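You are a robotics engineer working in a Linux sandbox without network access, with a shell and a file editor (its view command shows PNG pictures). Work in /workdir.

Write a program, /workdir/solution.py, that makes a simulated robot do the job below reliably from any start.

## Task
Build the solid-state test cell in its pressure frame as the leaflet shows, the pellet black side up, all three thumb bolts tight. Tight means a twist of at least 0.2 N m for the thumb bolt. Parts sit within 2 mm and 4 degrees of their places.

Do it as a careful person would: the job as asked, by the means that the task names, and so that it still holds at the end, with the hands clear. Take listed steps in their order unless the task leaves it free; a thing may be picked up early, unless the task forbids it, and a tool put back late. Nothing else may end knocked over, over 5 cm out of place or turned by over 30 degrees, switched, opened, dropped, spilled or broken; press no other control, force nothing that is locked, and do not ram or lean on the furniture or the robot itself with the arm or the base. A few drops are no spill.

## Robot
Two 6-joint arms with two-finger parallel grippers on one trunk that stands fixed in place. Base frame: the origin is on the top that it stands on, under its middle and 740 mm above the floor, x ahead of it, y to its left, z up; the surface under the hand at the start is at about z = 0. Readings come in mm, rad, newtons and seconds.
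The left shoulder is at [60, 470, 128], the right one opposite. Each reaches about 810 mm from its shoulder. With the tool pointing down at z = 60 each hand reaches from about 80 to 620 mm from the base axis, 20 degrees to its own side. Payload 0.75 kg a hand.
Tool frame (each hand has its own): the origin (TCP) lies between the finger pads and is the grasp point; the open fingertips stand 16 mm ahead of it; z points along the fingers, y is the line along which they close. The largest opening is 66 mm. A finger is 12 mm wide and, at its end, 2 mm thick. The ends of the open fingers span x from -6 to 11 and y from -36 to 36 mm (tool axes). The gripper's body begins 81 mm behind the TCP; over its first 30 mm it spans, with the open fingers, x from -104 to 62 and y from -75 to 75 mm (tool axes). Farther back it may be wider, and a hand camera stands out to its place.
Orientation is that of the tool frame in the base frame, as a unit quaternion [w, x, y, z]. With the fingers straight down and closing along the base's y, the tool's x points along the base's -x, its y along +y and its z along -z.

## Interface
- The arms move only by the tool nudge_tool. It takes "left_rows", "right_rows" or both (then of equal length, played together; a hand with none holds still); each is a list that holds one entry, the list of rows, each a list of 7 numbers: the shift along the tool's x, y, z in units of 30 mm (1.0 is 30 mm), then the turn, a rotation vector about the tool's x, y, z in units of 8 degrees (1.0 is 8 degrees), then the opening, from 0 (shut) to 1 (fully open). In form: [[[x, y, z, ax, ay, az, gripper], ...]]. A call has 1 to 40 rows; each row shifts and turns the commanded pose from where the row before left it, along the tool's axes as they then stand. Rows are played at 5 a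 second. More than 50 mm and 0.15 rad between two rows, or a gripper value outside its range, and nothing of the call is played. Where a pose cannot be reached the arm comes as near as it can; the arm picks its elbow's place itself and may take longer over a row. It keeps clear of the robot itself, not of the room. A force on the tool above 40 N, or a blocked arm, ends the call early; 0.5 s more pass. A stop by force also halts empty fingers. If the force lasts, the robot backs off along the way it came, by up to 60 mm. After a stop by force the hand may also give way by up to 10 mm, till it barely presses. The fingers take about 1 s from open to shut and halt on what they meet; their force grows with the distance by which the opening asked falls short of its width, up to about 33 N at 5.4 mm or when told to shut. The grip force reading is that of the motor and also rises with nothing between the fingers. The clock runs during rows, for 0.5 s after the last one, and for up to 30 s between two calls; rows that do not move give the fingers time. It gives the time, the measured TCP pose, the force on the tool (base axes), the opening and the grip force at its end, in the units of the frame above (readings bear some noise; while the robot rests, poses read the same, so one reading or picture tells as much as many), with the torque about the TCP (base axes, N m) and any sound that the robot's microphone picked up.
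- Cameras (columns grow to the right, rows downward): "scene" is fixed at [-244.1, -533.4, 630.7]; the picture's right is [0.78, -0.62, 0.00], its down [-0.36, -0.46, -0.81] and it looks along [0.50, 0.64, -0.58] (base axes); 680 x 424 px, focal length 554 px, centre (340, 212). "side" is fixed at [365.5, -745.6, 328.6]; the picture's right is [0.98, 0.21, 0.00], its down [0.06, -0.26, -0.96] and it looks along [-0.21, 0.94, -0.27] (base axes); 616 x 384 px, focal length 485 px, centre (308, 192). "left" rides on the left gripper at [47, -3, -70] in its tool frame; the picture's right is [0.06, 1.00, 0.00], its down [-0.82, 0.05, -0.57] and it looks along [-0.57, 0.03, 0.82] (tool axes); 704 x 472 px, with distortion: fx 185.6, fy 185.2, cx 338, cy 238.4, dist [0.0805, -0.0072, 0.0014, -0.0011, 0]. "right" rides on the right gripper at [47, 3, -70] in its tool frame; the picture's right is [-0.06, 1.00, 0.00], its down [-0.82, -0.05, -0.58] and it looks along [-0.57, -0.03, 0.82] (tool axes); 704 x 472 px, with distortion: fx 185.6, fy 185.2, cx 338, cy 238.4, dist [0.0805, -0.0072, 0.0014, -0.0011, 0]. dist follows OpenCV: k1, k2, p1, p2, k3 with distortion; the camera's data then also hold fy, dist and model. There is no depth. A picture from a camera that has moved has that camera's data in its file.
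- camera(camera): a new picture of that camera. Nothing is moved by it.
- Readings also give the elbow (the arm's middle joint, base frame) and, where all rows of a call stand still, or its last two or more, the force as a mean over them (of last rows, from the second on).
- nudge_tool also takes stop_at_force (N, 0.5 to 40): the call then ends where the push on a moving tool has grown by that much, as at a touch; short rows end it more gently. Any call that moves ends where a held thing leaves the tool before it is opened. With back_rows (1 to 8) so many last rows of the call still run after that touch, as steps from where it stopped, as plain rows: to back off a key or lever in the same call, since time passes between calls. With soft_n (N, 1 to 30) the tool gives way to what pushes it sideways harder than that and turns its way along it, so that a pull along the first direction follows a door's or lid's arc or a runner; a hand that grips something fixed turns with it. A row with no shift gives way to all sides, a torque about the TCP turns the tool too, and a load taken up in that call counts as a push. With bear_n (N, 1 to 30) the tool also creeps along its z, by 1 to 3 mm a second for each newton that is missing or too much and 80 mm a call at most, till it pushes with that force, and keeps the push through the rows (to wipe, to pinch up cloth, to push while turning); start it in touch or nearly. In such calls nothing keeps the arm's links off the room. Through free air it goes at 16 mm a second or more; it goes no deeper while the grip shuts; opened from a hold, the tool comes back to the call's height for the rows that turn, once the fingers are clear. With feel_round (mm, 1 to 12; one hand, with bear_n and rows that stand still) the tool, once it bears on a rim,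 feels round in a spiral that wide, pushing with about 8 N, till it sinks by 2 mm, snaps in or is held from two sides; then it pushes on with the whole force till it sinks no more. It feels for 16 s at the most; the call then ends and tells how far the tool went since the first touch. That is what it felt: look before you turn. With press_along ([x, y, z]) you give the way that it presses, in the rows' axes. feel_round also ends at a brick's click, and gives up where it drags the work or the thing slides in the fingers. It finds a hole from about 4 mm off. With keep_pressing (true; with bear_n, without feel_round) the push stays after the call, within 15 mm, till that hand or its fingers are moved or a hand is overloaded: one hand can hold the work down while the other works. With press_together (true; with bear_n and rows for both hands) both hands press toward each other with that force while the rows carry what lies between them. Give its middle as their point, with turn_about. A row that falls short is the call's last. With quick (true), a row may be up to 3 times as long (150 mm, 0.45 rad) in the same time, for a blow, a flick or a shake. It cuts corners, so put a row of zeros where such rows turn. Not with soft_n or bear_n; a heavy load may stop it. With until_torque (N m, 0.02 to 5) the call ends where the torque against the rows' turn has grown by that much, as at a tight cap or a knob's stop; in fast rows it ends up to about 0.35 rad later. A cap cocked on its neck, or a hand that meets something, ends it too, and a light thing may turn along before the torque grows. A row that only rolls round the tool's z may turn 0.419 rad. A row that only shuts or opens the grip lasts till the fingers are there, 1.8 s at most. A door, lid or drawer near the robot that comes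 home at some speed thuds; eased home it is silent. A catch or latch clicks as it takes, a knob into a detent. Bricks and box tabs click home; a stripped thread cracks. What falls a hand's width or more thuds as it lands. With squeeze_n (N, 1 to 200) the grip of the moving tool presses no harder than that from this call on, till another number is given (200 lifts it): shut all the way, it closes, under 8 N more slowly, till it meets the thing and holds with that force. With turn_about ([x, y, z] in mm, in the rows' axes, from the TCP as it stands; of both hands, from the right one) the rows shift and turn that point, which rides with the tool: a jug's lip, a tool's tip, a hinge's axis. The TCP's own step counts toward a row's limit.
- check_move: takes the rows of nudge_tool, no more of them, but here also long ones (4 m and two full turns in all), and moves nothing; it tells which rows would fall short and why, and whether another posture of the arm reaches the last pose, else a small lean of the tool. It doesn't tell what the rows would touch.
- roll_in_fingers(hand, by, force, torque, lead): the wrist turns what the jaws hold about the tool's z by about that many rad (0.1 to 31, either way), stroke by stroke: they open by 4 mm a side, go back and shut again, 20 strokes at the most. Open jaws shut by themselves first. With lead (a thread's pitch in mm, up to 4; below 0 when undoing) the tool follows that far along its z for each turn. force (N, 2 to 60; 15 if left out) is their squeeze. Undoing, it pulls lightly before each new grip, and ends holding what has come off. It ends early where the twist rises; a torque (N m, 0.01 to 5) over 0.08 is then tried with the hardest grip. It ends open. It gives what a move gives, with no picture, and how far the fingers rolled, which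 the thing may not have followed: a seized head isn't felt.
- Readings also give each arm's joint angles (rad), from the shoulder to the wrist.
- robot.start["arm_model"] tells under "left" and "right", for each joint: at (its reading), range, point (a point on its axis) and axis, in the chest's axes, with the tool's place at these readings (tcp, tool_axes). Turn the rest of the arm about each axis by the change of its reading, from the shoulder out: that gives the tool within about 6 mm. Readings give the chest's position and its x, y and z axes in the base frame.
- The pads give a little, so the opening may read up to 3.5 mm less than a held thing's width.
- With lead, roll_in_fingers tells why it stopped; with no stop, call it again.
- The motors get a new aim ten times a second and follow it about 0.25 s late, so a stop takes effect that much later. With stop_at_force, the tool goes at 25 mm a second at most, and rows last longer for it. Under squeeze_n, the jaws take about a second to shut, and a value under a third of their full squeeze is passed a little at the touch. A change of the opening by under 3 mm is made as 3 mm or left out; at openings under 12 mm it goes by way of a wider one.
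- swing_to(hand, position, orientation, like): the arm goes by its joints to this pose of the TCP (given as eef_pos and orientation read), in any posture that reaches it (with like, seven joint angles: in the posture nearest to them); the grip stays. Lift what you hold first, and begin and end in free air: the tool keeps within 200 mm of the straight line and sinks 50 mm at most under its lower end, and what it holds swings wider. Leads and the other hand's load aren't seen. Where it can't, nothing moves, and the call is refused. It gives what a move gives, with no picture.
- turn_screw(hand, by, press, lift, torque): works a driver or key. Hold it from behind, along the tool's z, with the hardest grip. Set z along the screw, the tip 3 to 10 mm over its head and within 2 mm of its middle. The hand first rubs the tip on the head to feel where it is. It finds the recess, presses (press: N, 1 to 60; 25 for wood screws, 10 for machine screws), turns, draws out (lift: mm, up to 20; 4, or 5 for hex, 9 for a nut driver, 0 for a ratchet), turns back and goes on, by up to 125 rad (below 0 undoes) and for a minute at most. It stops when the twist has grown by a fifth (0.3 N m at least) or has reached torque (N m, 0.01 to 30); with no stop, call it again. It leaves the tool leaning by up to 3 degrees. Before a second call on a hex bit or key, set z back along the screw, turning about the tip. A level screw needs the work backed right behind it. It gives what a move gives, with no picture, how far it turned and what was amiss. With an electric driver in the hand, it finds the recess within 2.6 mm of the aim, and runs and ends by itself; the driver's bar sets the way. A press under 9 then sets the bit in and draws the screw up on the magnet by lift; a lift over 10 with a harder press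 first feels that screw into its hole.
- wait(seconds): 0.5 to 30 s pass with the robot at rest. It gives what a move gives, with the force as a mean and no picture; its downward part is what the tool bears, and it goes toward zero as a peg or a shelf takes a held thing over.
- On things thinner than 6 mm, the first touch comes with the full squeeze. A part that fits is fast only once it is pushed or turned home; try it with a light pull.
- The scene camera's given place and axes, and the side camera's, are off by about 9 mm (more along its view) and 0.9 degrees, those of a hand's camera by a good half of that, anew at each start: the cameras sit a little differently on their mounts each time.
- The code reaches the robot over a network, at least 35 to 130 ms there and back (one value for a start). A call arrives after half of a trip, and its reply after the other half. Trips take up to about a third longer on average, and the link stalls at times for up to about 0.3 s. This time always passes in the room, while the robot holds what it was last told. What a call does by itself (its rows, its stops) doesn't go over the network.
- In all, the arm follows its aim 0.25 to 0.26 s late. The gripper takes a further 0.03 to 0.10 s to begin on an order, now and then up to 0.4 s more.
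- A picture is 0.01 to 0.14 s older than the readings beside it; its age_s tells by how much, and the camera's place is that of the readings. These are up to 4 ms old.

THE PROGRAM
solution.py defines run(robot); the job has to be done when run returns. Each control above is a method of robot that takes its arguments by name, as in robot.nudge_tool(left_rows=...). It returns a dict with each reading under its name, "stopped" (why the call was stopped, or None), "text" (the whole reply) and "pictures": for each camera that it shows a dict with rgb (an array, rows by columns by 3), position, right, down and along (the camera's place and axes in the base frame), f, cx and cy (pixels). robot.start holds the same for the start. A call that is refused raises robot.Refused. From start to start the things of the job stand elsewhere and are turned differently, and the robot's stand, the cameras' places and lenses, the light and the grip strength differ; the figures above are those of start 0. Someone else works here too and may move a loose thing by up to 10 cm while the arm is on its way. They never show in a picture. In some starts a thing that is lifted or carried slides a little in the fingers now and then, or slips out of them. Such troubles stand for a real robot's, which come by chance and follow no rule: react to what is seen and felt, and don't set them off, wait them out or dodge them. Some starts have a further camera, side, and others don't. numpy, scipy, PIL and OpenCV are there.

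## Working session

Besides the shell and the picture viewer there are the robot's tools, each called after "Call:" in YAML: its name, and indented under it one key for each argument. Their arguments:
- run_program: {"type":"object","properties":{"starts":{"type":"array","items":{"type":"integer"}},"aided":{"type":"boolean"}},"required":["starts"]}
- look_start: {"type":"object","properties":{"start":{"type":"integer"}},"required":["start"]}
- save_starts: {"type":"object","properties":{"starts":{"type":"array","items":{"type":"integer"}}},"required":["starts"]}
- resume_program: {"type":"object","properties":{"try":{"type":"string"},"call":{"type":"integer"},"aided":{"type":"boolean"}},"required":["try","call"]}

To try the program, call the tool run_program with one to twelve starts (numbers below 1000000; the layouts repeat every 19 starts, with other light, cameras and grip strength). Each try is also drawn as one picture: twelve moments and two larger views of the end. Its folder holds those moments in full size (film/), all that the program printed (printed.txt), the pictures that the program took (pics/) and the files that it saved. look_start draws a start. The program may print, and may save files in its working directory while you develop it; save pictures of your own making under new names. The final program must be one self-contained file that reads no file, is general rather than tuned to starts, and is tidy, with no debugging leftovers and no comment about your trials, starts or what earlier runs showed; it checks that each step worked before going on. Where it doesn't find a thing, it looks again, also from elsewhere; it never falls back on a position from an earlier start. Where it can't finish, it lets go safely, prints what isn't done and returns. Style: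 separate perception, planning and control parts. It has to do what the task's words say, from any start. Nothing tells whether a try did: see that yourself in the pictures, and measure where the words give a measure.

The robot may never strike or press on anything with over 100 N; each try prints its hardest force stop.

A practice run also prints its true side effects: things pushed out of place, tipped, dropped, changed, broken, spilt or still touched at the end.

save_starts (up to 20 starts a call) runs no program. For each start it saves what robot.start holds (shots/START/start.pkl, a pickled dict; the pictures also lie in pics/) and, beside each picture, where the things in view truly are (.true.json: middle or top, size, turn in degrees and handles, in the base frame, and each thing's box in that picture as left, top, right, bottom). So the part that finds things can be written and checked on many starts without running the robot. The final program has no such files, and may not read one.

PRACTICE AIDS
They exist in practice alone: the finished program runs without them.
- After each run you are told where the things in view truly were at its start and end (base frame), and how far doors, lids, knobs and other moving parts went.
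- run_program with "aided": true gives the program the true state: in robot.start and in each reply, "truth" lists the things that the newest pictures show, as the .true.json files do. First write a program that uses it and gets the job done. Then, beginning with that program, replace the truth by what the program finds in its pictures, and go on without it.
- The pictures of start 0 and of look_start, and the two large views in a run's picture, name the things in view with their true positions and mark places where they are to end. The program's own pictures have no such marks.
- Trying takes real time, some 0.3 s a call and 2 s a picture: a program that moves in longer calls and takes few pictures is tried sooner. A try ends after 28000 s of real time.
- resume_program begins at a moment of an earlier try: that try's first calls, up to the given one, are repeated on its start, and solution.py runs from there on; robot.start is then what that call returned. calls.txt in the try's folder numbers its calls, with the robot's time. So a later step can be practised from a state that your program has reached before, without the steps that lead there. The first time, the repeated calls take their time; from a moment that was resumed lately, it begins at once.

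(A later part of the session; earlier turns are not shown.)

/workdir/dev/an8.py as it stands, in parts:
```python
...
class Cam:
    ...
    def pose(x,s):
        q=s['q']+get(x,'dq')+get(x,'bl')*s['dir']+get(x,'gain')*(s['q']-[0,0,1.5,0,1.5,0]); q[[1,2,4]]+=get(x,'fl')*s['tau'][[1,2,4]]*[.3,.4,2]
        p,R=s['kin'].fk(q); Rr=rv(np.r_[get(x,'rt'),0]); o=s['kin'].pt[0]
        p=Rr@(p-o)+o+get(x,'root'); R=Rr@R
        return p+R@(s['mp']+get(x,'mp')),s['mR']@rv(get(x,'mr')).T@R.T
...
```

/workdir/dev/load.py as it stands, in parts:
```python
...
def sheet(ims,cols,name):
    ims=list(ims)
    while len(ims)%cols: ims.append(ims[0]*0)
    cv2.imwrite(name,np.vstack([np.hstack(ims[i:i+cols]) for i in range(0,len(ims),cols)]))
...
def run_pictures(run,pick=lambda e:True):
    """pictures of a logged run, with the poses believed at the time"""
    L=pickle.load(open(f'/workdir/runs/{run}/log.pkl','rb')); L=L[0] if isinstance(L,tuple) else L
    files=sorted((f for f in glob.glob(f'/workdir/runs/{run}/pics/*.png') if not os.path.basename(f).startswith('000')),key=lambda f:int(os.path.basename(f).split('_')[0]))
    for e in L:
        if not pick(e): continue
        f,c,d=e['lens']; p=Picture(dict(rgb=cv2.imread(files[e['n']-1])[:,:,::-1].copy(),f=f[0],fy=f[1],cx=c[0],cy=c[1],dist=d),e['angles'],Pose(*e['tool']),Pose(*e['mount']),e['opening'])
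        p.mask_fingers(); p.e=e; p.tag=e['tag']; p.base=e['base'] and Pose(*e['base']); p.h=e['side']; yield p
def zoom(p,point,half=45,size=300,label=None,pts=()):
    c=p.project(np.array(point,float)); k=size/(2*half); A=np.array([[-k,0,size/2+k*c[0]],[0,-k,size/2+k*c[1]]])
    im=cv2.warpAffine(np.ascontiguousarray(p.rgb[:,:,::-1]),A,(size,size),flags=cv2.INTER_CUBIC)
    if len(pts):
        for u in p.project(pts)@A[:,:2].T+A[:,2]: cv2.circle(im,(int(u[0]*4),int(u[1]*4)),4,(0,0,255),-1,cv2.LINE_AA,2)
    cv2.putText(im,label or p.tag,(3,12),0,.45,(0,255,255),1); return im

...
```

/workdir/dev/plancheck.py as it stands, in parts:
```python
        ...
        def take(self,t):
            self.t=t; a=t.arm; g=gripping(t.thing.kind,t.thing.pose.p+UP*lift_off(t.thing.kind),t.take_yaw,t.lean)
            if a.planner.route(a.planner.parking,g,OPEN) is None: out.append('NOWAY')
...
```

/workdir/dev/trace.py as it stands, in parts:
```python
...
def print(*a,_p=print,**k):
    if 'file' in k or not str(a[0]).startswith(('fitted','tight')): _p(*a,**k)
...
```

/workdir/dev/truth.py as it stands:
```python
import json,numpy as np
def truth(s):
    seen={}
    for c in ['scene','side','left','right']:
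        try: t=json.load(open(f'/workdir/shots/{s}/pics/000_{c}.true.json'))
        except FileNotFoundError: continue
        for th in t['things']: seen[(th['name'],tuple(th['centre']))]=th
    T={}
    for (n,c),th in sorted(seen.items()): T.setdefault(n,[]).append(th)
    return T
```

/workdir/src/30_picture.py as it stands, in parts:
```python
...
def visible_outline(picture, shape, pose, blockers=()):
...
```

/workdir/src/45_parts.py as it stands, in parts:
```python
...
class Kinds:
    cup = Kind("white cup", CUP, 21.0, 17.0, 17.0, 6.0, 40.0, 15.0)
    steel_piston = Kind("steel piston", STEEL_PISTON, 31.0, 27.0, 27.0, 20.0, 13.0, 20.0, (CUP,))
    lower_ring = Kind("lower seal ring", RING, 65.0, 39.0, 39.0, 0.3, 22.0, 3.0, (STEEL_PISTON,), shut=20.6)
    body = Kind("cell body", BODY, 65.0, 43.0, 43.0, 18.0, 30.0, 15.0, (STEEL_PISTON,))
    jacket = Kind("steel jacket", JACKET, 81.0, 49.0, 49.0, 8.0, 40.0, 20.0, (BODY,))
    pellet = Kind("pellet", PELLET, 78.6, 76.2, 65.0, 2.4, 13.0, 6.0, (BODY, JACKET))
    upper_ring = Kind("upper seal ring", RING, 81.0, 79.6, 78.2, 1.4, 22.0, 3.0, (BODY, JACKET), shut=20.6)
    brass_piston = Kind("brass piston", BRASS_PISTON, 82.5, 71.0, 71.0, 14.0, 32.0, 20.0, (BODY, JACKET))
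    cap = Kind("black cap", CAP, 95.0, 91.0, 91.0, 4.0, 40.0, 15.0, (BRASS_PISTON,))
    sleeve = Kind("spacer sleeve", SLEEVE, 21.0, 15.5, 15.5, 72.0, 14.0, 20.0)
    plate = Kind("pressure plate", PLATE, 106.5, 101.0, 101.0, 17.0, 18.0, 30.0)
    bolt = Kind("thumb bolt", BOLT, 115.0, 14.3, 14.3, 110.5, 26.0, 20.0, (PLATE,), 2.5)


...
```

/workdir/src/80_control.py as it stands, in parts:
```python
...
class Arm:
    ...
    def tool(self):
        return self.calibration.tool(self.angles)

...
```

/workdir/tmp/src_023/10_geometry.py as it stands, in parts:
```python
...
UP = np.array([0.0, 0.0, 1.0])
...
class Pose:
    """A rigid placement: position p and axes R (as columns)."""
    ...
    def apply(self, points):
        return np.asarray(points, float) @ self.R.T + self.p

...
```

```bash
cd /workdir; echo == 59; awk '/TAKE spacer/{n++} n==2||n==3' runs/025_start59/notes.txt | cut -c1-170 | sed 's/|.*//' | head -64; echo == 64; awk '/TAKE steel pis/{n=1} /TAKE lower/{n=0} n' runs/025_start64/notes.txt | sed 's/|.*//'
```

```text
== 59
 720 TAKE spacer sleeve right 0 [285.48, -262.53, 8.0] to [256.02, 34.88, 15.5]
 729   loose #101 [0.2, 0.61, 0.87] 0.94 120 [0.27, 0.11, -0.06]
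 734   loose #102 [0.02, -0.24, -0.07] 0.86 120 
 738   loose #103 [-0.38, 0.24, 0.66] 0.87 79 
 740   hold [2.29, -0.14, 88.16] 12.6 19.8
 749   held #104 [0.37, -0.13, 0.77] [0.51, -0.14, 0.0] 0.34 113 z 38.85
 749   base #104 [0.09, -0.65, -0.18, 0.17]
 757   feed 5.5 8 end 2.9(-0.0,-0.0)6N 
 757   held #105 [1.27, 0.91, -0.07] [-0.23, -0.15, -0.0] 0.37 115 z 23.8
 757   base #105 [0.21, -0.07, 0.25, -0.05]
 767   feed 5.5 11 end 2.2(-0.2,0.0)7N 
 767   held #106 [1.52, 0.89, 0.32] [-0.4, 0.27, -0.0] 0.34 112 z 23.17
 767   base #106 [-0.21, 0.12, 0.05, 0.0]
 773   feed 5.5 6 end 2.5(0.1,0.4)6N 
 773   held #107 [2.34, 0.69, 0.02] [-0.08, 0.59, 0.0] 0.34 113 z 23.54
 773   base #107 [0.13, 0.16, 0.06, -0.02]
 782   feed 5.5 10 end 2.5(0.3,0.1)10N 
 782   held #108 [1.19, 0.83, 0.17] [-0.27, -0.05, -0.0] 0.35 109 z 23.39
 782   base #108 [0.19, -0.21, 0.11, 0.0]
 791   feed 5.5 9 end 2.0(0.0,-0.1)6N 
 791   held #109 [1.69, 0.32, -0.02] [-0.14, 0.87, 0.0] 0.31 108 z 23.15
 791   base #109 [-0.18, -0.25, -0.25, -0.01]
 800   feed 5.5 10 end 2.8(-0.8,0.2)8N 
 800   held #110 [0.85, -0.15, 0.12] [0.51, 0.41, 0.0] 0.36 114 z 23.39
 800   base #110 [-0.17, 0.24, 0.1, 0.0]
 803   feed 5.5 3 end 2.0(0.0,-0.4)7N 
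 803   held #111 [1.37, -0.13, -0.01] [0.5, 0.72, 0.0] 0.35 114 z 23.12
 803   base #111 [-0.09, -0.04, -0.25, 0.03]
 812   feed 5.5 9 end 2.6(0.6,0.3)10N 
 812   held #112 [2.64, 0.19, -0.33] [0.35, 0.44, 0.0] 0.36 113 z 23.69
 812   base #112 [0.08, 0.09, 0.01, 0.02]
 821   feed 5.5 10 end 2.1(-0.1,-0.3)4N 
 821   held #113 [0.32, 0.44, 0.37] [0.16, -0.28, 0.0] 0.36 111 z 22.75
 821   base #113 [0.16, -0.07, -0.27, -0.12]
 830   feed 5.5 10 end 2.6(-0.8,0.3)9N 
 830   held #114 [1.64, 0.02, 0.61] [0.38, 0.62, 0.0] 0.41 115 z 22.76
 830   base #114 [-0.23, 0.33, 0.05, 0.05]
 840   feed 5.5 10 end 2.3(0.8,-0.6)4N 
 840   held #115 [1.08, 0.79, -0.25] [-0.07, -0.29, -0.0] 0.37 111 z 23.57
 840   base #115 [0.16, -0.18, 0.02, 0.09]
 840 RECOVER the spacer sleeve won't go in
 852   held #116 [0.43, 0.17, 1.59] [0.01, 0.15, 0.0] 0.69 114 z 41.51
 866   feed 19.0 15 end -12.2(0.6,0.2)5N 
 866   held #117 [-0.24, -0.56, 3.13] [0.54, -0.87, -0.0] 0.8 87 z 11.66
 879   feed 19.0 14 end -15.1(0.3,-0.3)7N 
 879   held #118 [-0.36, 0.13, 1.39] [-0.25, 0.25, -0.0] 0.87 87 z 10.47
 889 TAKE spacer sleeve right 0 [275.1, -211.47, 8.0] to [256.13, 34.5, 15.5]
 893   loose #119 [-0.13, 0.41, 0.41] 0.94 120 [0.33, 0.1, -0.06]
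 898   loose #120 [-0.03, -0.27, 0.53] 0.85 120 
 901   loose #121 [-0.5, -0.13, 0.19] 0.88 80 
 903   hold [2.29, 0.17, 87.07] 12.6 19.6
 909   held #122 [-0.51, -0.07, -0.34] [0.03, -0.5, 0.0] 0.61 112 z 41.73
 909   base #122 [-0.31, 0.06, 0.3, -0.04]
 919   feed 5.5 11 end -5.3(0.6,0.6)9N 
 919   held #123 [1.14, 0.64, -0.56] [-0.32, 0.45, -0.0] 0.63 91 z 16.57
 919   base #123 [0.54, 0.28, 0.1, -0.05]
 926   base #124 [-0.46, -0.66, -0.11, 0.1]
 926   fitted spacer sleeve [-0.24, 45.11, 14.82] 0.29 0.75 130
 926 SEAT spacer sleeve True
== 64
 221 TAKE steel piston left -20 [47.13, 232.18, 0.0] to [286.22, 15.65, 27.0]
 226   loose #43 [1.36, 0.61, -0.35] 0.83 115 [0.46, 0.1, -0.11]
 231   loose #44 [0.06, 0.0, -0.42] 0.78 100 
 235   loose #45 [0.22, 0.8, 0.36] 0.88 57 
 237   hold [-6.51, -0.04, 35.87] 12.0 17.5
 244   held #46 [0.17, -0.15, 1.55] [-0.0, 0.38, 0.0] 0.91 59 z 47.92
 244   base #46 [0.52, 0.26, -0.04, -0.13]
 244   fitted white cup [0.2, 0.26, 16.96] 0.08 1.0 20
 253   feed 4.0 9 end -2.1(0.1,0.1)5N 
 253   held #47 [0.84, -0.62, -0.53] [0.34, 0.63, 0.13] 0.93 45 z 29.64
 253   base #47 [-0.01, 0.09, 0.24, -0.02]
 253   fitted white cup [0.1, -0.19, 17.23] 0.1 0.99 35
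 267   feed 4.0 15 end -1.8(-0.5,-0.6)5N 
 267   held #48 [0.47, 0.01, -0.39] [0.27, 0.35, 0.1] 0.92 45 z 30.0
 267   base #48 [0.03, -0.04, 0.07, 0.0]
 267   fitted white cup [0.12, -0.29, 16.98] 0.06 0.98 35
 277   feed 4.0 11 end 2.4(0.0,0.2)4N 
 277   held #49 [-2.34, 0.65, 1.61] [-0.6, -1.83, -0.23] 0.89 59 z 31.16
 277   base #49 [0.12, -0.07, 0.08, -0.04]
 277   fitted white cup [-0.13, 0.08, 17.05] 0.08 0.74 48
 292   feed 4.0 17 end -3.3(-0.1,-0.2)5N 
 292   held #50 [0.75, -0.23, -0.59] [0.09, 0.29, 0.04] 0.91 46 z 28.56
 292   base #50 [-0.29, -0.12, 0.25, -0.08]
 292   fitted white cup [-0.06, 0.42, 17.24] 0.07 0.98 34
 298   base #51 [-0.26, 0.21, 0.03, 0.05]
 298   fitted white cup [-0.1, 0.28, 17.0] 0.02 0.89 62
 298   fitted steel piston [-0.29, 1.11, 26.72] 0.16 0.78 99
 298 SEAT steel piston True
```

```bash
cd /workdir; cat > dev/zh.py <<'E'
exec(open('/workdir/dev/load.py').read())
# usage: zh.py run half n...  (zoom on the held part's underside, with its outline; plain below)
run,half=sys.argv[1],float(sys.argv[2]); ns=[int(a) for a in sys.argv[3:]]
P=list(run_pictures(run,lambda e:e['n'] in ns)); A=[];B=[]
K={k.name:k for k in vars(Kinds).values() if isinstance(k,Kind)}
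for p in P:
    name,hp,hR=p.e['hold']; pose=p.tool@Pose(hp,hR); sh=K[name].shape
    pts,_=visible_outline(p,sh,pose,[]); c=pose.apply(UP*min(sh.height/2,30))
    A.append(zoom(p,c,half,400,'#%d'%p.e['n'],pts)); B.append(zoom(p,c,half,400,'#%d'%p.e['n']))
sheet(A+B,len(P),'/workdir/tmp/z.png')
E
python3 dev/zh.py 025_start59 55 104 105 116 122; cat src/30_picture.py
```

```text
# =====================================================================
# Perception: pictures and the fitting of outlines
# =====================================================================

EDGE_COLOURS = np.array([[0.333, 0.333, 0.333], [-1.6, 1.6, 0.0], [0.6, 0.6, -1.2]], np.float32)

# Corners of the finger on the +y side, from its pad's plane, in tool axes.
FINGER_HULL = np.array([[-1.8, 0.0, 16.0], [7.3, 0.0, 16.0], [8.0, 1.3, 16.0], [-22.0, 5.5, -42.0], [22.0, 5.5, -42.0],
                        [-22.0, 30.0, -42.0], [22.0, 30.0, -42.0], [-22.0, 7.0, -66.0], [22.0, 7.0, -66.0],
                        [-22.0, 30.0, -66.0], [22.0, 30.0, -66.0]])


def camera_pose(data):
    axes = np.array([data["right"], data["down"], data["along"]], float).T
    return Pose(data["position"], Rotation.from_matrix(axes).as_matrix())


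class Picture:
    """A hand camera's picture, with the best known pose of the tool and of the camera on it."""

    def __init__(self, data, angles, tool, mount, opening):
        self.rgb = data["rgb"]
        self.size = np.array(self.rgb.shape[1::-1])
        self.focal = np.array([data["f"], data["fy"]], float)
        self.centre = np.array([data["cx"], data["cy"]], float)
        self.distortion = np.array(data["dist"], float)
        self.angles, self.tool, self.mount, self.opening = angles, tool, mount, opening
        self.masked = np.zeros(self.rgb.shape[:2], np.uint8)

    @property
    @lru_cache(maxsize=5)
    def colours(self):
        """Lightness and two colour differences, smoothed against the grain."""
        colours = cv2.transform(self.rgb.astype(np.float32), EDGE_COLOURS)
        return cv2.merge([cv2.GaussianBlur(plane, (0, 0), blur) for plane, blur in zip(cv2.split(colours), (0.5, 0.9, 0.9))])

    @property
    def camera(self):
        return self.tool @ self.mount

    def pixels(self, local):
        """Pixels of points given in the camera's axes; far outside for points out of view."""
        flat = local[..., :2] / np.maximum(local[..., 2:], 1e-3)
        x, y = flat[..., :1], flat[..., 1:]
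        r2 = np.minimum(x * x + y * y, 6.0)
        k1, k2, p1, p2, _ = self.distortion
        skew = np.concatenate([2 * p1 * x * y + p2 * (r2 + 2 * x * x), p1 * (r2 + 2 * y * y) + 2 * p2 * x * y], -1)
        bent = flat * (1 + k1 * r2 + k2 * r2 * r2) + np.where(r2 < 6.0, skew, 0.0)
        return np.clip(bent * self.focal + self.centre, -5000, 5000)

    def project(self, points):
        return self.pixels(self.camera.local(points))

    def mask_fingers(self):
        self.masked[:] = 0
        for side in (1, -1):
            corners = (FINGER_HULL + [0, self.opening / 2, 0]) * [1, side, 1]
            share = np.linspace(0, 1, 7)[:, None, None, None]
            local = self.mount.local((corners[:, None] * share + corners[None] * (1 - share)).reshape(-1, 3))
            outline = self.pixels(local[local[:, 2] > 5]).astype(np.int32)
            cv2.fillConvexPoly(self.masked, cv2.convexHull(outline), 1)
        self.masked = cv2.dilate(self.masked, np.ones((5, 5), np.uint8))

    def shows(self, pixels):
        inside = np.all((pixels > 3) & (pixels < self.size - 4), axis=-1)
        index = np.where(inside[..., None], pixels + 0.5, 0).astype(int)
        return inside & (self.masked[index[..., 1], index[..., 0]] == 0)

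    def normals(self, points, tangents):
        pixels = self.project(points)
        return pixels, unit(self.project(points + 0.1 * tangents) - pixels)[..., ::-1] * [1, -1]

    def nearest_edges(self, pixels, normals, reach):
        """For each pixel, the offset along its normal to a strong edge nearby, and that edge's worth."""
        steps = np.arange(-reach - 1, reach + 1.01, 0.5)
        line = pixels[:, None] + steps[None, :, None] * normals[:, None]
        profile = sum(cv2.remap(self.colours, (line + side * normals[:, None, ::-1] * [1, -1]).astype(np.float32),
                                None, cv2.INTER_CUBIC, borderMode=cv2.BORDER_REPLICATE) for side in (-1, 0, 1)) / 3
        slope = np.linalg.norm(profile[:, 2:] - profile[:, :-2], axis=2)
        slope /= 0.5 * profile[:, :, 0].mean(axis=1, keepdims=True) + 40
        before, here, after = slope[:, :-2], slope[:, 1:-1], slope[:, 2:]
        offsets = steps[2:-2] + np.clip(0.25 * (before - after) / np.minimum(before - 2 * here + after, -1e-9), -1, 1)
        strength = np.where((here >= before) & (here > after), here, 0.0)
        best = (np.minimum(strength, 0.3) * np.exp(-(offsets / reach) ** 2)).argmax(axis=1)
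        rows = np.arange(len(best))
        return offsets[rows, best], np.clip((strength[rows, best] - 0.03) / 0.08, 0, 1)

    def best_shifts(self, pixels, normals, reach, count=1):
        """The pixel shifts at which an outline lies best on the picture's edges."""
        low = np.maximum(pixels.min(axis=0).astype(int) - reach - 6, 0)
        high = np.minimum(pixels.max(axis=0).astype(int) + reach + 7, self.size)
        window = np.s_[low[1]:high[1], low[0]:high[0]]
        soft = cv2.GaussianBlur(self.colours[window], (0, 0), 0.9)
        scale = (self.masked[window] == 0)[:, :, None] / (4 * soft[:, :, :1] + 320)
        gx, gy = cv2.Sobel(soft, -1, 1, 0) * scale, cv2.Sobel(soft, -1, 0, 1) * scale
        xx, xy, yy = (np.pad((a * b).sum(axis=2), reach + 1) for a, b in ((gx, gx), (gx, gy), (gy, gy)))
        score = np.zeros((2 * reach + 1, 2 * reach + 1), np.float32)
        for (u, v), (nx, ny) in zip(np.round(pixels).astype(int) - low + 1, normals):
            near = np.s_[v:v + 2 * reach + 1, u:u + 2 * reach + 1]
            across = np.abs(nx * nx * xx[near] + 2 * nx * ny * xy[near] + ny * ny * yy[near])
            along = np.abs(xx[near] + yy[near] - across)
            score += np.clip(np.sqrt(across) - np.sqrt(along), -0.02, 0.07)
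        rows, columns = np.nonzero(score == cv2.dilate(score, np.ones((5, 5), np.uint8)))
        order = np.argsort(-score[rows, columns])[:count]
        return np.c_[columns[order], rows[order]] - reach


class Fit:
    """A pose found in a picture. support: the share of the expected outline that lies on edges."""

    def __init__(self, pose, support=0.0, points=0, information=None):
        self.pose, self.support, self.points, self.information = pose, support, points, information


def visible_outline(picture, shape, pose, blockers=()):
    eye = picture.camera.p
    points, tangents = shape.outline(pose.local(eye))
    points, tangents = pose.apply(points), tangents @ pose.R.T
    seen = picture.shows(picture.project(points))
    for other, place in blockers:
        seen &= ~other.hides(place.local(points), place.local(eye), -1.0)
    return points[seen], tangents[seen]


def refine_pose(picture, shape, start, expected, doubt, blockers, reaches):
    """Draws an outline onto the nearby edges. doubt: covariance of the pose about the expected one."""
    pose, prior = start, np.linalg.inv(doubt)
    for reach in reaches:
        points, tangents = visible_outline(picture, shape, pose, blockers)
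        if len(points) < 8:
            return Fit(pose)
        pixels, normals = picture.normals(points, tangents)
        offsets, worth = picture.nearest_edges(pixels, normals, reach)
        edges, own = pixels + normals * offsets[:, None], pose.local(points)
        slopes = np.stack([((picture.project(points + 0.1 * axis) - pixels) * normals).sum(axis=1) / 0.1
                           for axis in np.eye(3)], axis=1)
        jacobian = np.c_[slopes, np.cross(points - pose.p, slopes)]
        for round_ in range(4):
            errors = ((picture.project(pose.apply(own)) - edges) * normals).sum(axis=1)
            weights = worth / (1 + (errors / max(0.8, 0.6 * reach * 0.7 ** round_)) ** 2) ** 2 / 0.6 ** 2
            information = jacobian.T @ (jacobian * weights[:, None])
            pull = jacobian.T @ (weights * errors) + prior @ expected.change_to(pose)
            pose = pose.varied(-np.linalg.solve(information + prior, pull))
    agreed = float((worth * np.exp(-(errors / 0.9) ** 4)).sum())
    return Fit(pose, agreed / len(points), len(points), information)


def fit_pose(picture, shape, expected, doubt, search=0.0, blockers=(), tries=3):
    """Finds a shape within about search mm of where it is expected."""
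    doubt = np.diag(np.square(doubt)) if np.ndim(doubt) == 1 else doubt
    points, tangents = visible_outline(picture, shape, expected, blockers)
    if len(points) < 8:
        return Fit(expected)
    if not search:
        return refine_pose(picture, shape, expected, expected, doubt, blockers, (3, 2, 2))
    pixels, normals = picture.normals(points, tangents)
    middle = points.mean(axis=0)
    slopes = np.array([picture.project(middle + axis) - picture.project(middle) for axis in np.eye(3)]).T
    spread = doubt[:3, :3] @ slopes.T @ np.linalg.inv(slopes @ doubt[:3, :3] @ slopes.T + 1e-3 * np.eye(2))
    reach = int(np.clip(search * np.abs(slopes).max(), 3, 60))
    shifts = list(picture.best_shifts(pixels, normals, reach, tries)) + [np.zeros(2)] * (tries > 2)
    fits = [refine_pose(picture, shape, expected.shifted(spread @ shift), expected, doubt, blockers,
                        (6, 4, 3, 2, 2) if shape.radius > 40 else (3, 2, 2)) for shift in shifts]
    return max(fits, key=lambda fit: fit.support * min(1.0, fit.points / (0.7 * len(points))))
```

View /workdir/tmp/z.png

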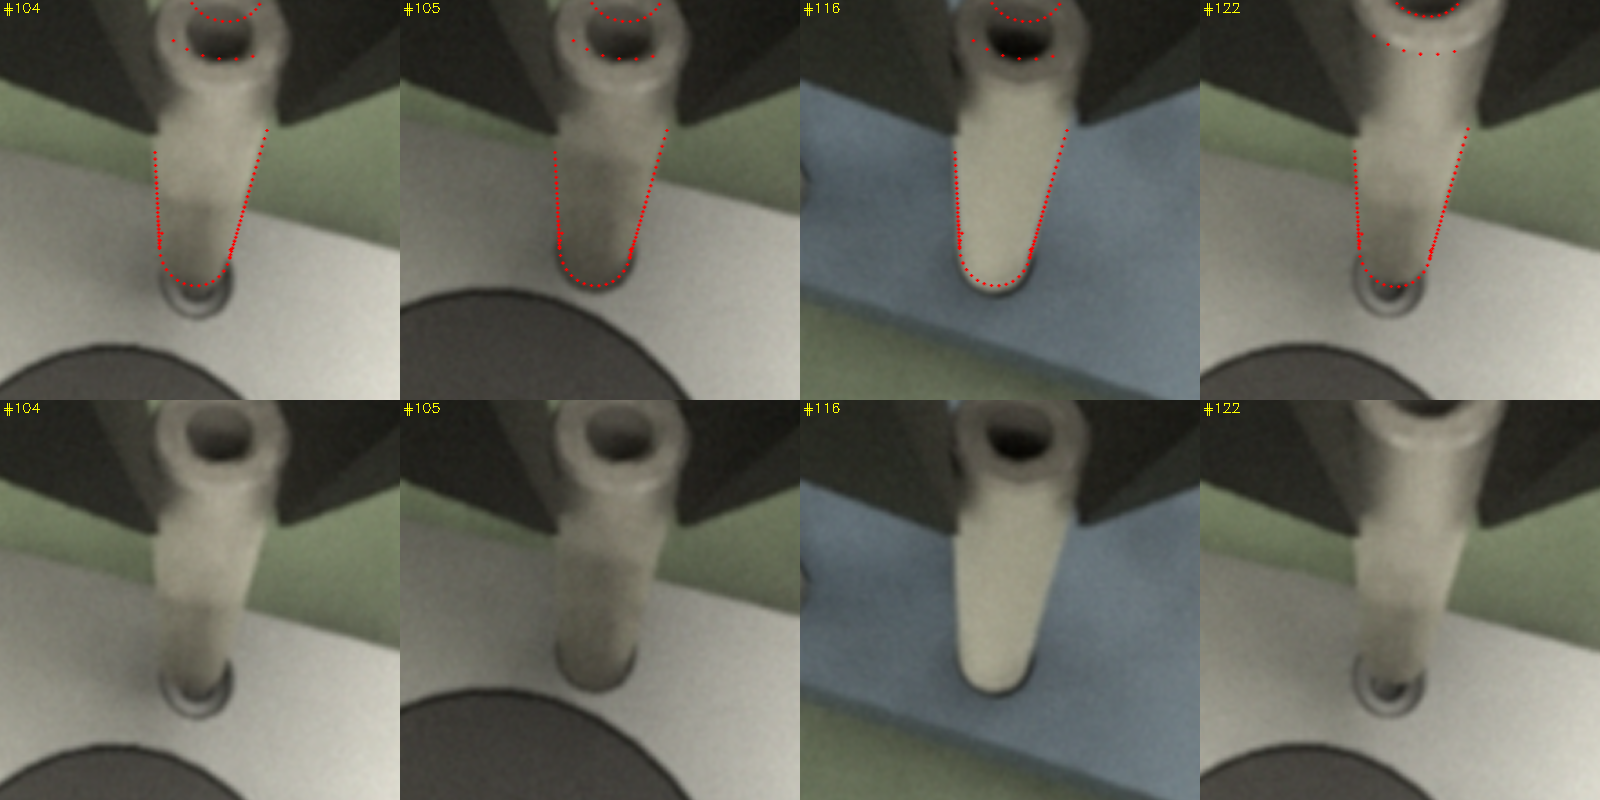

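```bash
cd /workdir; ls runs | sed 's/_start.*//' | uniq -c | tr '\n' ' '; echo; python3 - <<'E'
import glob,re
for f in sorted(glob.glob('runs/0[12][0-9]_start*/notes.txt')):
    L=open(f).read().split('\n'); take=None
    for i,l in enumerate(L):
        if ' TAKE ' in l: take=l; phase='lift'
        if take and '  hold' in l: phase='carry'
        if take and '  held' in l: phase='insert'
        if 'STOP' in l and 'left the tool' in l and take and 'ring' not in take and not ('025' in f and 'pellet' in take):
            nxt=[x for x in L[i:i+60] if 'found' in x or 'SEAT' in x or 'GIVE' in x][:1]
            print(f[5:16],take[10:60],phase,re.findall(r'row \d+',l),'|',nxt[0][5:70] if nxt else '')
E
cat dev/plancheck.py; cat src/10_geometry.py
```

```text
      1 002       1 003       1 004       1 005       3 006       3 007       1 008       1 010       6 011       1 012       3 013       1 014       1 015       1 016       1 017       1 018       3 019       4 020       6 021       2 022      10 023       1 024      12 025 
023_start39 pellet left 8 [294.92, 161.94, 22.0] to [186.2, -6 carry ['row 23'] | found pellet [209.89, -37.9, 21.0] from [191.97, -59.61, 22.14]
023_start41 steel piston left 0 [212.92, 311.98, 0.0] to [227. carry ['row 13'] | found steel piston [242.79, 209.78, 0.0] from [248.69, 150.3, 0.8
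023_start41 brass piston left 0 [529.87, 303.1, 0.0] to [227.3 lift ['row 6'] | found brass piston [532.78, 300.7, 2.44] from [532.96, 303.11, 2.
023_start50 thumb bolt right 20 [350.98, -141.37, 3.5] to [184 insert ['row 13'] | 
023_start50 thumb bolt right 20 [350.98, -141.37, 3.5] to [184 insert [] | 
025_start64 pressure plate right 0 [248.18, -307.71, 0.0] to [ carry ['row 8'] | found pressure plate [250.97, -312.04, 0.0] from [250.33, -301.48
025_start64 pressure plate right 0 [250.97, -312.04, 0.0] to [ carry ['row 5'] | found pressure plate [249.34, -310.34, 0.0] from [249.55, -313.35
025_start68 steel jacket left 65 [-63.89, 171.28, 0.0] to [130 lift ['row 6'] | found steel jacket [-61.59, 176.91, 0.0] from [-64.4, 169.61, 0.0
025_start72 thumb bolt right 20 [282.07, -244.1, 3.5] to [278. lift ['row 6'] | found thumb bolt [276.75, -239.29, 3.5] from [281.42, -242.24, 3.
025_start75 steel piston left 0 [195.54, 225.95, 0.0] to [297. carry ['row 10'] | found steel piston [210.81, 202.68, 0.0] from [233.2, 141.17, 0.0
exec(open('/workdir/dev/load.py').read()); exec(open('/workdir/dev/truth.py').read()); import time
NAMES={'white insulator cup':Kinds.cup,'steel piston':Kinds.steel_piston,'cell body':Kinds.body,'steel jacket':Kinds.jacket,'brass piston':Kinds.brass_piston,'black insulator cap':Kinds.cap,'pressure plate':Kinds.plate}
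def seeded(s):
    class R: start=pickle.load(open(f'/workdir/shots/{s}/start.pkl','rb'))
    j=Job(R); w=j.world; T=truth(s); T2=truth((s+19)%38)
    for n in T2:
        if len(T.get(n,[]))<len(T2[n]): T[n]=T2[n]
    t=T['pressure frame base'][0]; w.move_base(Pose(t['centre'],rot_z(t['yaw']*DEG)))
    for n,k in NAMES.items():
        t=T[n][0]; Rz=rot_z(t['yaw']*DEG); w.things.append(Thing(k,Pose(at_height(t['centre']+(Rz@[0,-11.25,0] if k is Kinds.plate else np.zeros(3)),0),Rz)))
    ry=rot_z(T['spacer sleeve'][0]['yaw']*DEG); ty=rot_z(T['cell pellet'][0]['yaw']*DEG)
    w.fixtures[RACK]=Pose(at_height(np.mean([t['centre'] for t in T['spacer sleeve']],0)+ry@[0,25,0],0),ry); w.fixtures[TRAY]=Pose(at_height(T['cell pellet'][0]['centre']+ty@[21.5,0,0],0),ty)
    for h,c in CONTENTS.items(): w.things+=[Thing(k,w.fixtures[h]@Pose(p),h) for k,p in c]
    try: l=pickle.load(open('/workdir/tmp/leaflets.pkl','rb'))[s%19]; w.fixtures[LEAFLET]=Pose(*l)
    except Exception: pass
    return j
if __name__=='__main__':
  for s in map(int,sys.argv[1:]):
    j=seeded(s); w=j.world; j.put_far_places_first(); out=[]; t0=time.time()
    class F:
        def take(self,t):
            self.t=t; a=t.arm; g=gripping(t.thing.kind,t.thing.pose.p+UP*lift_off(t.thing.kind),t.take_yaw,t.lean)
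            if a.planner.route(a.planner.parking,g,OPEN) is None: out.append('NOWAY')
        def set_down(self,arm,place,*a): self.t.thing.pose=Pose(place.p,self.t.thing.pose.R); out.append('F%s%d>'%(arm.side[0],round(self.t.lean/DEG)))
        def insert(self,t,spot): t.thing.fitted=Pose(at_height(spot,t.thing.kind.seat)); w.move_base(w.base); out.append('%s:%s%d'%(t.thing.kind.name.split()[-1][:4],t.arm.side[0],round(t.lean/DEG)))
    j.fitter=F()
    for k,p in j.to_fit:
        try: j.fit(k,p) or j.fit(k,p)
        except Trouble as e:
            out.append(k.name.upper()+':NONE'); th=[t for t in w.things if t.kind is k and t.fitted is None][0]; th.fitted=Pose(at_height(p,k.seat)); w.move_base(w.base)
    for b in w.fitted(BOLT):
        st=plan_strokes(j.arms,w,b); out.append('T%s%d/%d'%(st.arm.side[0],round(st.lean/DEG),round((st.first-st.last)/DEG)) if st else 'T:NONE')
    print(s,'L' if LEAFLET in w.fixtures else '-',' '.join(out),'%.0fs'%(time.time()-t0),flush=True)
from dataclasses import dataclass
from functools import cached_property, lru_cache
from itertools import chain, islice, product, takewhile

import cv2
import numpy as np
from scipy.optimize import least_squares
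from scipy.spatial import ConvexHull
from scipy.spatial.transform import Rotation

DEG = np.pi / 180
UP = np.array([0.0, 0.0, 1.0])


# =====================================================================
# Geometry
# =====================================================================

def rotation(vector):
    return cv2.Rodrigues(np.asarray(vector, float))[0]


def rotation_vector(matrix):
    return Rotation.from_matrix(matrix).as_rotvec()


def rot_z(angle):
    c, s = np.cos(angle), np.sin(angle)
    return np.array([[c, -s, 0.0], [s, c, 0.0], [0.0, 0.0, 1.0]])


def rot_y(angle):
    c, s = np.cos(angle), np.sin(angle)
    return np.array([[c, 0.0, s], [0.0, 1.0, 0.0], [-s, 0.0, c]])


def wrap(angle, period=2 * np.pi):
    return (angle + period / 2) % period - period / 2


def heading(angle):
    return np.array([np.cos(angle), np.sin(angle), 0.0])


def unit(vectors):
    return vectors / (np.linalg.norm(vectors, axis=-1, keepdims=True) + 1e-12)


def at_height(point, z):
    return np.array([point[0], point[1], z], float)


def apart(a, b):
    """Distance in plan view."""
    return float(np.hypot(a[0] - b[0], a[1] - b[1]))


def tool_axes(yaw, lean=0.0):
    """The tool pointing down, its camera side facing away from yaw, its tips leaning toward yaw."""
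    return rot_z(yaw) @ rot_y(np.pi - lean)


class Pose:
    """A rigid placement: position p and axes R (as columns)."""

    def __init__(self, p, R=None):
        self.p = np.array(p, float)
        self.R = np.eye(3) if R is None else R

    def __matmul__(self, other):
        return Pose(self.p + self.R @ other.p, self.R @ other.R)

    def inverse(self):
        return Pose(-self.R.T @ self.p, self.R.T)

    def apply(self, points):
        return np.asarray(points, float) @ self.R.T + self.p

    def local(self, points):
        return (np.asarray(points, float) - self.p) @ self.R

    def shifted(self, shift):
        return Pose(self.p + shift, self.R)

    def varied(self, change):
        """Shifted by change[:3] and turned in place by change[3:], both in the outer axes."""
        return Pose(self.p + change[:3], rotation(change[3:]) @ self.R)

    def change_to(self, other):
        return np.r_[other.p - self.p, rotation_vector(other.R @ self.R.T)]

    @property
    def yaw(self):
        return float(np.arctan2(self.R[1, 0], self.R[0, 0]))

    @property
    def tilt(self):
        return float(np.arccos(min(abs(self.R[2, 2]), 1.0)))


def settled(pose, z=None):
    """The same pose standing upright, at another height if one is given."""
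    return Pose(at_height(pose.p, pose.p[2] if z is None else z), rot_z(pose.yaw))
```

```bash
cd /workdir; for s in 57 69 75 70 60; do echo "== $s"; awk '/TAKE/{p=($3=="lower"||$3=="upper")} p' runs/025_start$s/notes.txt | grep -E "TAKE|floor|  hold|  held|RECOVER|feed|SEAT" | sed 's/|.*//; s/seal ring//; s/the left arm was stopped: //; s/; the commanded.*//; s/ to \[.*//; s/ (left hand): the held thing//' | awk '/TAKE/{printf "\n"} {$1=""; printf "%s;", $0}' | sed 's/held #[0-9]* \[[^]]*\] \[[^]]*\]/held/g' | cut -c1-290; echo; done; for s in 59 64 72 74 68 58 62; do awk '/TAKE/{p=($3=="lower"||$3=="upper")} p' runs/025_start$s/notes.txt | grep -E "  hold" | tr '\n' ';'; echo; done
```

```text
== 57

 TAKE lower left 0 [323.93, 210.79, 22.0]; floor 2.03 8.3; hold [3.32, -0.07, 17.38] 20.8 0.0; held 0.22 52 z 83.14; RECOVER the lower has left the fingers; SEAT lower False;
 TAKE lower left 12 [325.65, 212.9, 12.0]; floor 2.53 5.0; hold [4.64, 1.07, 18.3] 21.7 2.9; held 0.62 55 z 81.76; RECOVER stopped left the tool; SEAT lower False;
 TAKE lower left 0 [321.71, 255.97, 27.0]; floor -5.92 0.1; hold [2.49, 0.15, 16.53] 21.7 3.2; held 0.71 53 z 82.94; RECOVER stopped left the tool; SEAT lower False;
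 TAKE lower left 20 [225.61, 117.97, 21.0]; floor -5.7 1.1; RECOVER the lower is not where it was;
 TAKE lower left 20 [226.11, 117.93, 21.0]; floor -6.44 0.0; hold [4.44, 0.78, 17.05] 19.5 1.2; held 0.48 42 z 17.38; floor 0.89 10.2;
 TAKE lower left 8 [129.49, 124.95, 0.0]; floor 0.74 6.2; hold [2.79, 0.05, 17.27] 22.0 0.1; held 0.22 54 z 82.61; RECOVER the lower has left the fingers; SEAT lower False;
 TAKE lower left -8 [127.86, 122.63, 0.0]; floor 0.77 7.0; hold [2.6, 0.0, 16.39] 22.0 0.2; held 0.31 55 z 83.8; RECOVER stopped left the tool; SEAT lower False;
 TAKE lower left 12 [126.09, 124.61, 0.0]; floor 0.76 4.7; hold [4.27, 0.42, 17.44] 20.1 0.4; held 0.66 51 z 81.31; feed 26.0 30 end -12.6(-0.7,-0.4)7N; held 0.7 14 z 53.07; feed 26.0 23 end -14.0(-0.5,-0.1)10N; held 0.67 26 z 51.42; feed 26.0 24 end -8.3(1.1,-0.3)5N; held 0.77 22 z 57.4; 
 TAKE lower left 0 [243.15, 104.48, 39.0];

== 69

 TAKE lower left -8 [272.58, 198.57, 22.0]; floor 2.26 8.3; hold [2.33, -0.08, 16.35] 22.0 0.1; held 0.12 54 z 83.93; RECOVER the lower has left the fingers; SEAT lower False;
 TAKE lower left -8 [276.61, 208.73, 12.0]; RECOVER the lower is not where it was;
 TAKE lower left -8 [272.86, 198.57, 12.0]; floor 2.31 5.5; hold [1.74, 0.43, 16.3] 21.5 4.7; held 0.48 53 z 85.53; RECOVER stopped left the tool; SEAT lower False;
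 TAKE lower left -8 [272.74, 244.53, 27.0]; floor -6.5 0.3; hold [1.36, -0.77, 15.93] 21.7 0.0; held 0.21 54 z 82.73; RECOVER the lower has left the fingers; SEAT lower False;
 TAKE lower left -16 [139.47, 71.97, 39.0]; floor -5.87 0.3; hold [0.99, 0.16, 16.4] 21.8 0.1; held 0.31 53 z 84.4; RECOVER stopped left the tool; SEAT lower False;
 TAKE lower left -8 [272.2, 245.18, 27.0]; floor -5.71 2.0; hold [1.09, 0.59, 17.13] 21.7 3.5; held 0.79 55 z 83.54; feed 26.0 9 end 2.6(-0.1,0.5)5N; held 0.71 54 z 67.83; RECOVER stopped left the tool; SEAT lower False;
 TAKE lower left 25 [113.66, 95.41, 21.0]; floor 1.47 7.5; hold [4.56, 0.37, 17.89] 19.1 1.4; held 0.47 43 z 17.19; floor 0.74 11.9;
 TAKE lower left -8 [129.94, 199.93, 0.0]; floor 0.56 8.3; hold [3.44, -0.04, 17.09] 22.0 0.1; held 0.35 56 z 82.95; feed 26.0 34 end -26.8(-0.2,0.1)5N; held 0.34 17 z 38.38; SEAT lower False; RECOVER the lower is not where it was;
 TAKE lower left -8 [130.98, 199.5, 0.0]; floor 0.64 6.4;

== 75

 TAKE lower left 0 [426.14, 126.02, 22.0]; floor 0.85 6.6; hold [1.52, 0.13, 17.24] 22.0 0.1; held 0.07 54 z 81.69; RECOVER the lower has left the fingers; SEAT lower False;
 TAKE lower left 0 [420.49, 171.62, 27.0]; floor -6.67 1.4; hold [1.67, -0.56, 13.7] 22.0 0.0; held 0.08 53 z 84.89; RECOVER the lower has left the fingers; SEAT lower False;
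 TAKE lower left 8 [431.96, 121.67, 12.0]; floor 1.08 7.0; RECOVER the lower is not where it was;
 TAKE lower left 0 [426.69, 125.47, 12.0]; floor 0.99 6.0; RECOVER the lower is not where it was;
 TAKE lower left 0 [426.76, 125.52, 12.0]; floor 0.7 5.6; hold [1.1, 0.33, 15.86] 21.4 4.0; held 0.41 53 z 82.77; RECOVER stopped left the tool; SEAT lower False;
 TAKE lower left 0 [419.42, 173.84, 27.0]; floor -7.13 0.1; hold [3.24, -0.49, 16.55] 21.4 4.5; held 0.77 53 z 85.62; RECOVER stopped left the tool; SEAT lower False;
 TAKE lower right 20 [289.62, -13.38, 21.0]; floor -6.8 0.1; hold [5.16, 0.37, 16.23] 22.0 0.2; held 0.0 48 z 18.15; RECOVER the lower has left the fingers;
 TAKE lower right 0 [297.27, -33.07, 65.0]; floor -7.5 0.7; hold [3.25, 0.29, 16.03] 21.7 3.0; held 0.49 53 z 82.36; RECOVER the right arm was stopped: stopped (right hand): the held thing left the tool; SEAT lower False;
 TAKE lower left -16 [289.64, -13.79, 21.0]; floor -6.42 0.3; hold [1.84, 0.41, 17.1] 19.4 0.7; held 0.44 52 z 82.19; feed 26.0 19 end -7.9(-0.4,0.1)6N; held 0.62 27 z 57.04; feed 26.0 14 end -2.2(-1.0,-0.6)6N; held 0.76 52 z 63.08; feed 26.0 30 end -22.0(-0.0,0.6)5N; held 0.99 11 z 42.9; 

== 70

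 TAKE lower left 0 [320.9, 75.85, 22.0]; floor 2.79 8.2; hold [2.63, -0.05, 15.79] 21.6 0.0; held 0.18 57 z 83.16; RECOVER the lower has left the fingers; SEAT lower False;
 TAKE lower left -8 [329.17, 83.2, 12.0]; floor 3.28 6.0; hold [1.45, 0.34, 17.78] 21.6 4.2; held 0.44 52 z 82.37; RECOVER stopped left the tool; SEAT lower False;
 TAKE lower left 0 [323.28, 121.23, 27.0]; floor -5.64 1.6; hold [2.12, 0.2, 14.47] 21.6 3.5; held 0.58 52 z 84.74; RECOVER stopped left the tool; SEAT lower False;
 TAKE lower left -16 [164.27, -51.12, 21.0]; floor 0.18 7.2; hold [1.38, -0.77, 17.76] 19.4 1.4; held 0.49 52 z 80.23; feed 26.0 15 end -16.4(-1.1,0.2)8N; held 0.72 20 z 48.23; feed 26.0 17 end -16.9(-0.2,-0.8)8N; held 0.65 21 z 48.17; feed 26.0 23 end -17.7(-0.6,-0.4)8N; held 0.72 25 z 47
 TAKE lower right 25 [163.89, -51.34, 21.0]; RECOVER the lower is not where it was; RECOVER no arm can bring the lower to its place; RECOVER no arm can bring the lower to its place; RECOVER no arm can bring the lower to its place;

== 60

 TAKE lower left 0 [358.03, 152.42, 22.0]; floor 3.27 4.6; hold [2.97, -0.12, 15.91] 21.8 0.0; held 0.11 54 z 83.9; RECOVER the lower has left the fingers; SEAT lower False;
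 TAKE lower left 0 [362.21, 197.83, 27.0]; floor -6.21 0.0; hold [3.33, 0.38, 17.18] 21.6 4.1; held 0.61 54 z 80.99; feed 26.0 18 end -8.1(-0.2,-0.2)4N; held 0.5 21 z 56.66; RECOVER stopped left the tool; SEAT lower False;
 TAKE lower right 0 [226.14, 5.14, 65.0]; floor -7.08 0.8; hold [2.17, -0.69, 15.97] 21.3 4.4; held 0.52 53 z 83.9; feed 26.0 20 end -9.4(-0.1,0.1)6N; held 0.77 25 z 55.5; RECOVER the right arm was stopped: stopped (right hand): the held thing left the tool; SEAT lower True;
 TAKE upper left 0 [364.44, 197.22, 22.0]; RECOVER the upper is not where it was;
 TAKE upper left -8 [356.6, 148.66, 12.0]; floor 3.53 6.1; hold [1.22, 0.3, 17.84] 21.3 3.6; held 0.46 53 z 100.34; feed 1.4 9 end -0.1(-0.4,-0.1)7N; held 0.57 53 z 81.78; feed 1.4 7 end 1.0(-0.2,-0.1)7N; held 0.62 52 z 82.8; feed 1.4 4 end 1.8(-0.0,-0.6)8N; held 0.72 52 z 83.71; feed 1.4 

 291   hold [2.65, 0.02, 16.46] 21.6 4.1; 537   hold [2.74, 0.08, 18.41] 22.0 0.0;
 320   hold [3.58, -0.16, 17.36] 21.6 3.9; 553   hold [2.72, 0.05, 18.22] 19.0 0.1;
 339   hold [2.18, -0.14, 17.03] 21.6 3.4; 576   hold [3.0, -0.62, 18.36] 19.0 0.1;
 307   hold [2.24, 0.08, 17.53] 21.3 3.6; 613   hold [0.49, 0.29, 18.64] 22.0 0.1;
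 301   hold [2.24, 0.1, 17.3] 21.6 2.9; 604   hold [2.69, 0.02, 19.29] 22.0 0.0;
 315   hold [3.11, 0.3, 16.38] 21.6 5.0;
 301   hold [1.64, 0.19, 14.71] 21.7 4.0;
```

```bash
cd /workdir; grep -n "ring = " tmp/src_023/45_parts.py tmp/src_022/45_parts.py | cut -c1-170; grep -n -A5 "def shut_fingers" tmp/src_023/80_control.py; python3 - <<'E'
import glob,pickle,re
import numpy as np
for f in sorted(glob.glob('runs/02[235]_start*/log.pkl')):
    LOG,M=pickle.load(open(f,'rb'))
    out=[];prev=None
    for e in LOG:
        if e['step'] and 'ring' in e['step'] and (e['hold'] or (prev and prev['tag'].startswith('sight') and e['tag'].startswith('sight') and e['opening']<30)):
            out.append(('|%s '%e['step'][0] if not e['hold'] else '')+'%.1f'%e['opening'])
        prev=e
    print(f[5:16],' '.join(out)[:200])
E
```

```text
tmp/src_023/45_parts.py:26:    lower_ring = Kind("lower seal ring", RING, 65.0, 39.0, 39.0, 0.8, 22.0, 3.0, STEEL_PISTON)
tmp/src_023/45_parts.py:30:    upper_ring = Kind("upper seal ring", RING, 81.0, 78.5, 78.2, 2.0, 22.0, 3.0, BODY)
tmp/src_022/45_parts.py:30:    lower_ring = Kind("lower seal ring", RING, 65.0, 39.0, 39.0, 0.8, 22.0, 3.0, STEEL_PISTON)
tmp/src_022/45_parts.py:34:    upper_ring = Kind("upper seal ring", RING, 81.0, 78.5, 78.2, 2.0, 22.0, 3.0, BODY)
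022_start19 |l 21.6 21.6 21.6 21.6 21.6 |u 21.2 21.2 21.2
022_start22 |l 21.6 21.6 21.6 |u 21.2 21.2 21.2
023_start38 |l 21.6 21.6 21.6
023_start39 |l 21.4 21.4 21.4 |l 16.8 |l 21.4 21.4
023_start40 |l 21.6 21.6 21.6
023_start41 |l 21.4 21.4 21.4 |u 21.4 21.4 21.4 21.4 21.4 21.4 21.4 21.4 21.4 21.4 21.4 21.4 21.4 21.4 |u 21.6 21.6 21.6 21.6 21.6 21.6 21.6 21.6 21.6 21.6 21.6 21.6 21.6 21.6 |u 21.6 21.6 21.6
023_start46 |l 21.4 21.4 21.4 |u 21.4 |u 20.5 |u 21.4 |u 21.4 |u 0.0 |u 17.8 |u 17.8
023_start49 |l 21.5 21.5 21.5
023_start50 |l 21.8 21.8 21.8 |u 21.6 21.6 21.6
023_start53 |l 21.6 21.6 21.6 |u 21.3 21.3 21.3
023_start54 |l 21.6 21.6 21.6 |u 21.4 21.6 21.6 21.6 21.6 21.6 21.6 21.6 21.6 21.6 21.6 21.6 21.6 21.6 |u 21.6 21.6 21.6 21.6
023_start55 |l 21.7 21.7 |l 15.9 |l 18.7 |l 15.9 |l 17.1 |l 17.1 |l 17.2
025_start57 |l 22.0 20.8 |l 21.7 21.7 |l 21.7 21.7 |l 19.5 |l 19.5 19.5 |l 22.0 22.0 |l 22.0 22.0 |l 20.1 20.1 21.7 21.7 21.4 21.4 21.4 21.4
025_start58 |l 21.6 21.6 21.6
025_start59 |l 21.6 21.6 21.6 |u 22.0 22.0 22.0
025_start60 |l 21.8 21.8 |l 21.6 21.6 21.3 |l 21.3 21.3 21.3 |u 21.3 21.3 21.3 21.3 21.3 21.3
025_start62 |l 21.7 21.7 21.7
025_start64 |l 21.6 21.4 21.6 |u 19.0 19.0 19.2 19.2
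025_start68 |l 21.6 21.6 21.6 |u 22.0 22.0 19.6
025_start69 |l 22.0 22.0 |l 21.5 21.5 |l 21.7 21.7 |l 21.8 21.8 |l 21.7 21.7 21.7 |l 19.1 19.1 |l 22.0 22.0 22.1 |l 20.8
025_start70 |l 21.6 21.6 |l 21.6 21.6 |l 21.6 21.6 |l 19.4 19.4 20.6 20.6 20.6 20.6 20.6 20.6 20.6 20.6 20.6 20.6 20.6 20.6
025_start72 |l 21.6 21.6 21.6 |u 19.0 19.0 19.0
025_start74 |l 21.3 21.3 21.7 |u 22.0 22.0 21.3
025_start75 |l 22.0 22.0 |l 22.0 22.0 |l 21.4 21.4 |l 21.4 21.4 |l 22.0 22.0 |l 21.7 21.7 |l 19.5 19.4 20.8 20.8 20.8 20.8 20.8 20.8 20.8 20.8 20.8 20.8 20.8 20.8
```

```bash
cd /workdir; for f in runs/02[23]_start*/notes.txt; do echo -n "${f:5:11} "; awk '/TAKE/{p=($3=="lower"||$3=="upper"); if(p) printf " |%s",substr($3,1,1)} p&&/  hold/{printf " z%s o%s f%s",$5,$6,$7} p&&/feed/{printf " %s",$6} p&&/SEAT/{printf " %s",$NF} p&&/RECOVER/{printf " R"}' $f | sed 's/([^)]*)[0-9]*N//g' | cut -c1-220; echo; done | grep -v '^$'
```

```text
022_start19  |l z17.32] o21.6 f4.2 1.2(0.2,-0.2) 2.4(0.3,-0.7) 2.9(-1.1,-1.7) |u z17.28] o21.2 f4.3 0.6(-0.8,0.2)
022_start22  |l z16.13] o21.6 f4.3 1.9(0.3,0.0) |u z17.67] o21.2 f3.6 1.9(0.2,0.1)
023_start38  |l z17.32] o21.6 f3.6 -26.4 True
023_start39  |l z18.01] o21.4 f2.8 -4.9 -26.7 R False |l R |l z16.68] o21.4 f2.4 R True
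023_start40  |l z16.13] o21.6 f5.4 -26.2 True
023_start41  |l z16.83] o21.4 f3.3 -26.9 True |u z16.05] o21.4 f3.3 -0.2 -0.2 -0.6 0.0 0.2 -0.2 -0.2 -0.0 0.1 0.0 0.5 R -1.0 |u z15.3] o21.6 f2.9 0.5 0.5 0.2 0.4 -0.0 0.4 -0.3 0.2 0.6 0.2 0.1 R -2.3 |u z17.41] o21.6 f3.2 -1.3 True
023_start46  |l z17.36] o21.4 f4.4 -27.0 True |u R |u R |u R |u z17.73] o21.4 f4.6 R |u R |u R |u
023_start49  |l z14.07] o21.5 f4.0 -24.1 True
023_start50  |l z16.05] o21.8 f3.9 -25.7 True |u z18.24] o21.6 f4.2 -1.7 True
023_start53  |l z16.07] o21.6 f4.0 -26.0 True |u z17.79] o21.3 f4.2 -2.2 True
023_start54  |l z16.72] o21.6 f3.1 -27.4 True |u z16.36] o21.6 f2.7 -1.0 -0.8 -0.5 -0.5 -0.5 0.1 0.7 0.8 0.9 0.3 1.0 R -1.2 |u z17.69] o21.6 f3.2 -1.9 -1.6 True
023_start55  |l z15.87] o21.7 f3.6 1.4 |l R |l R |l R |l R |l R |l
```

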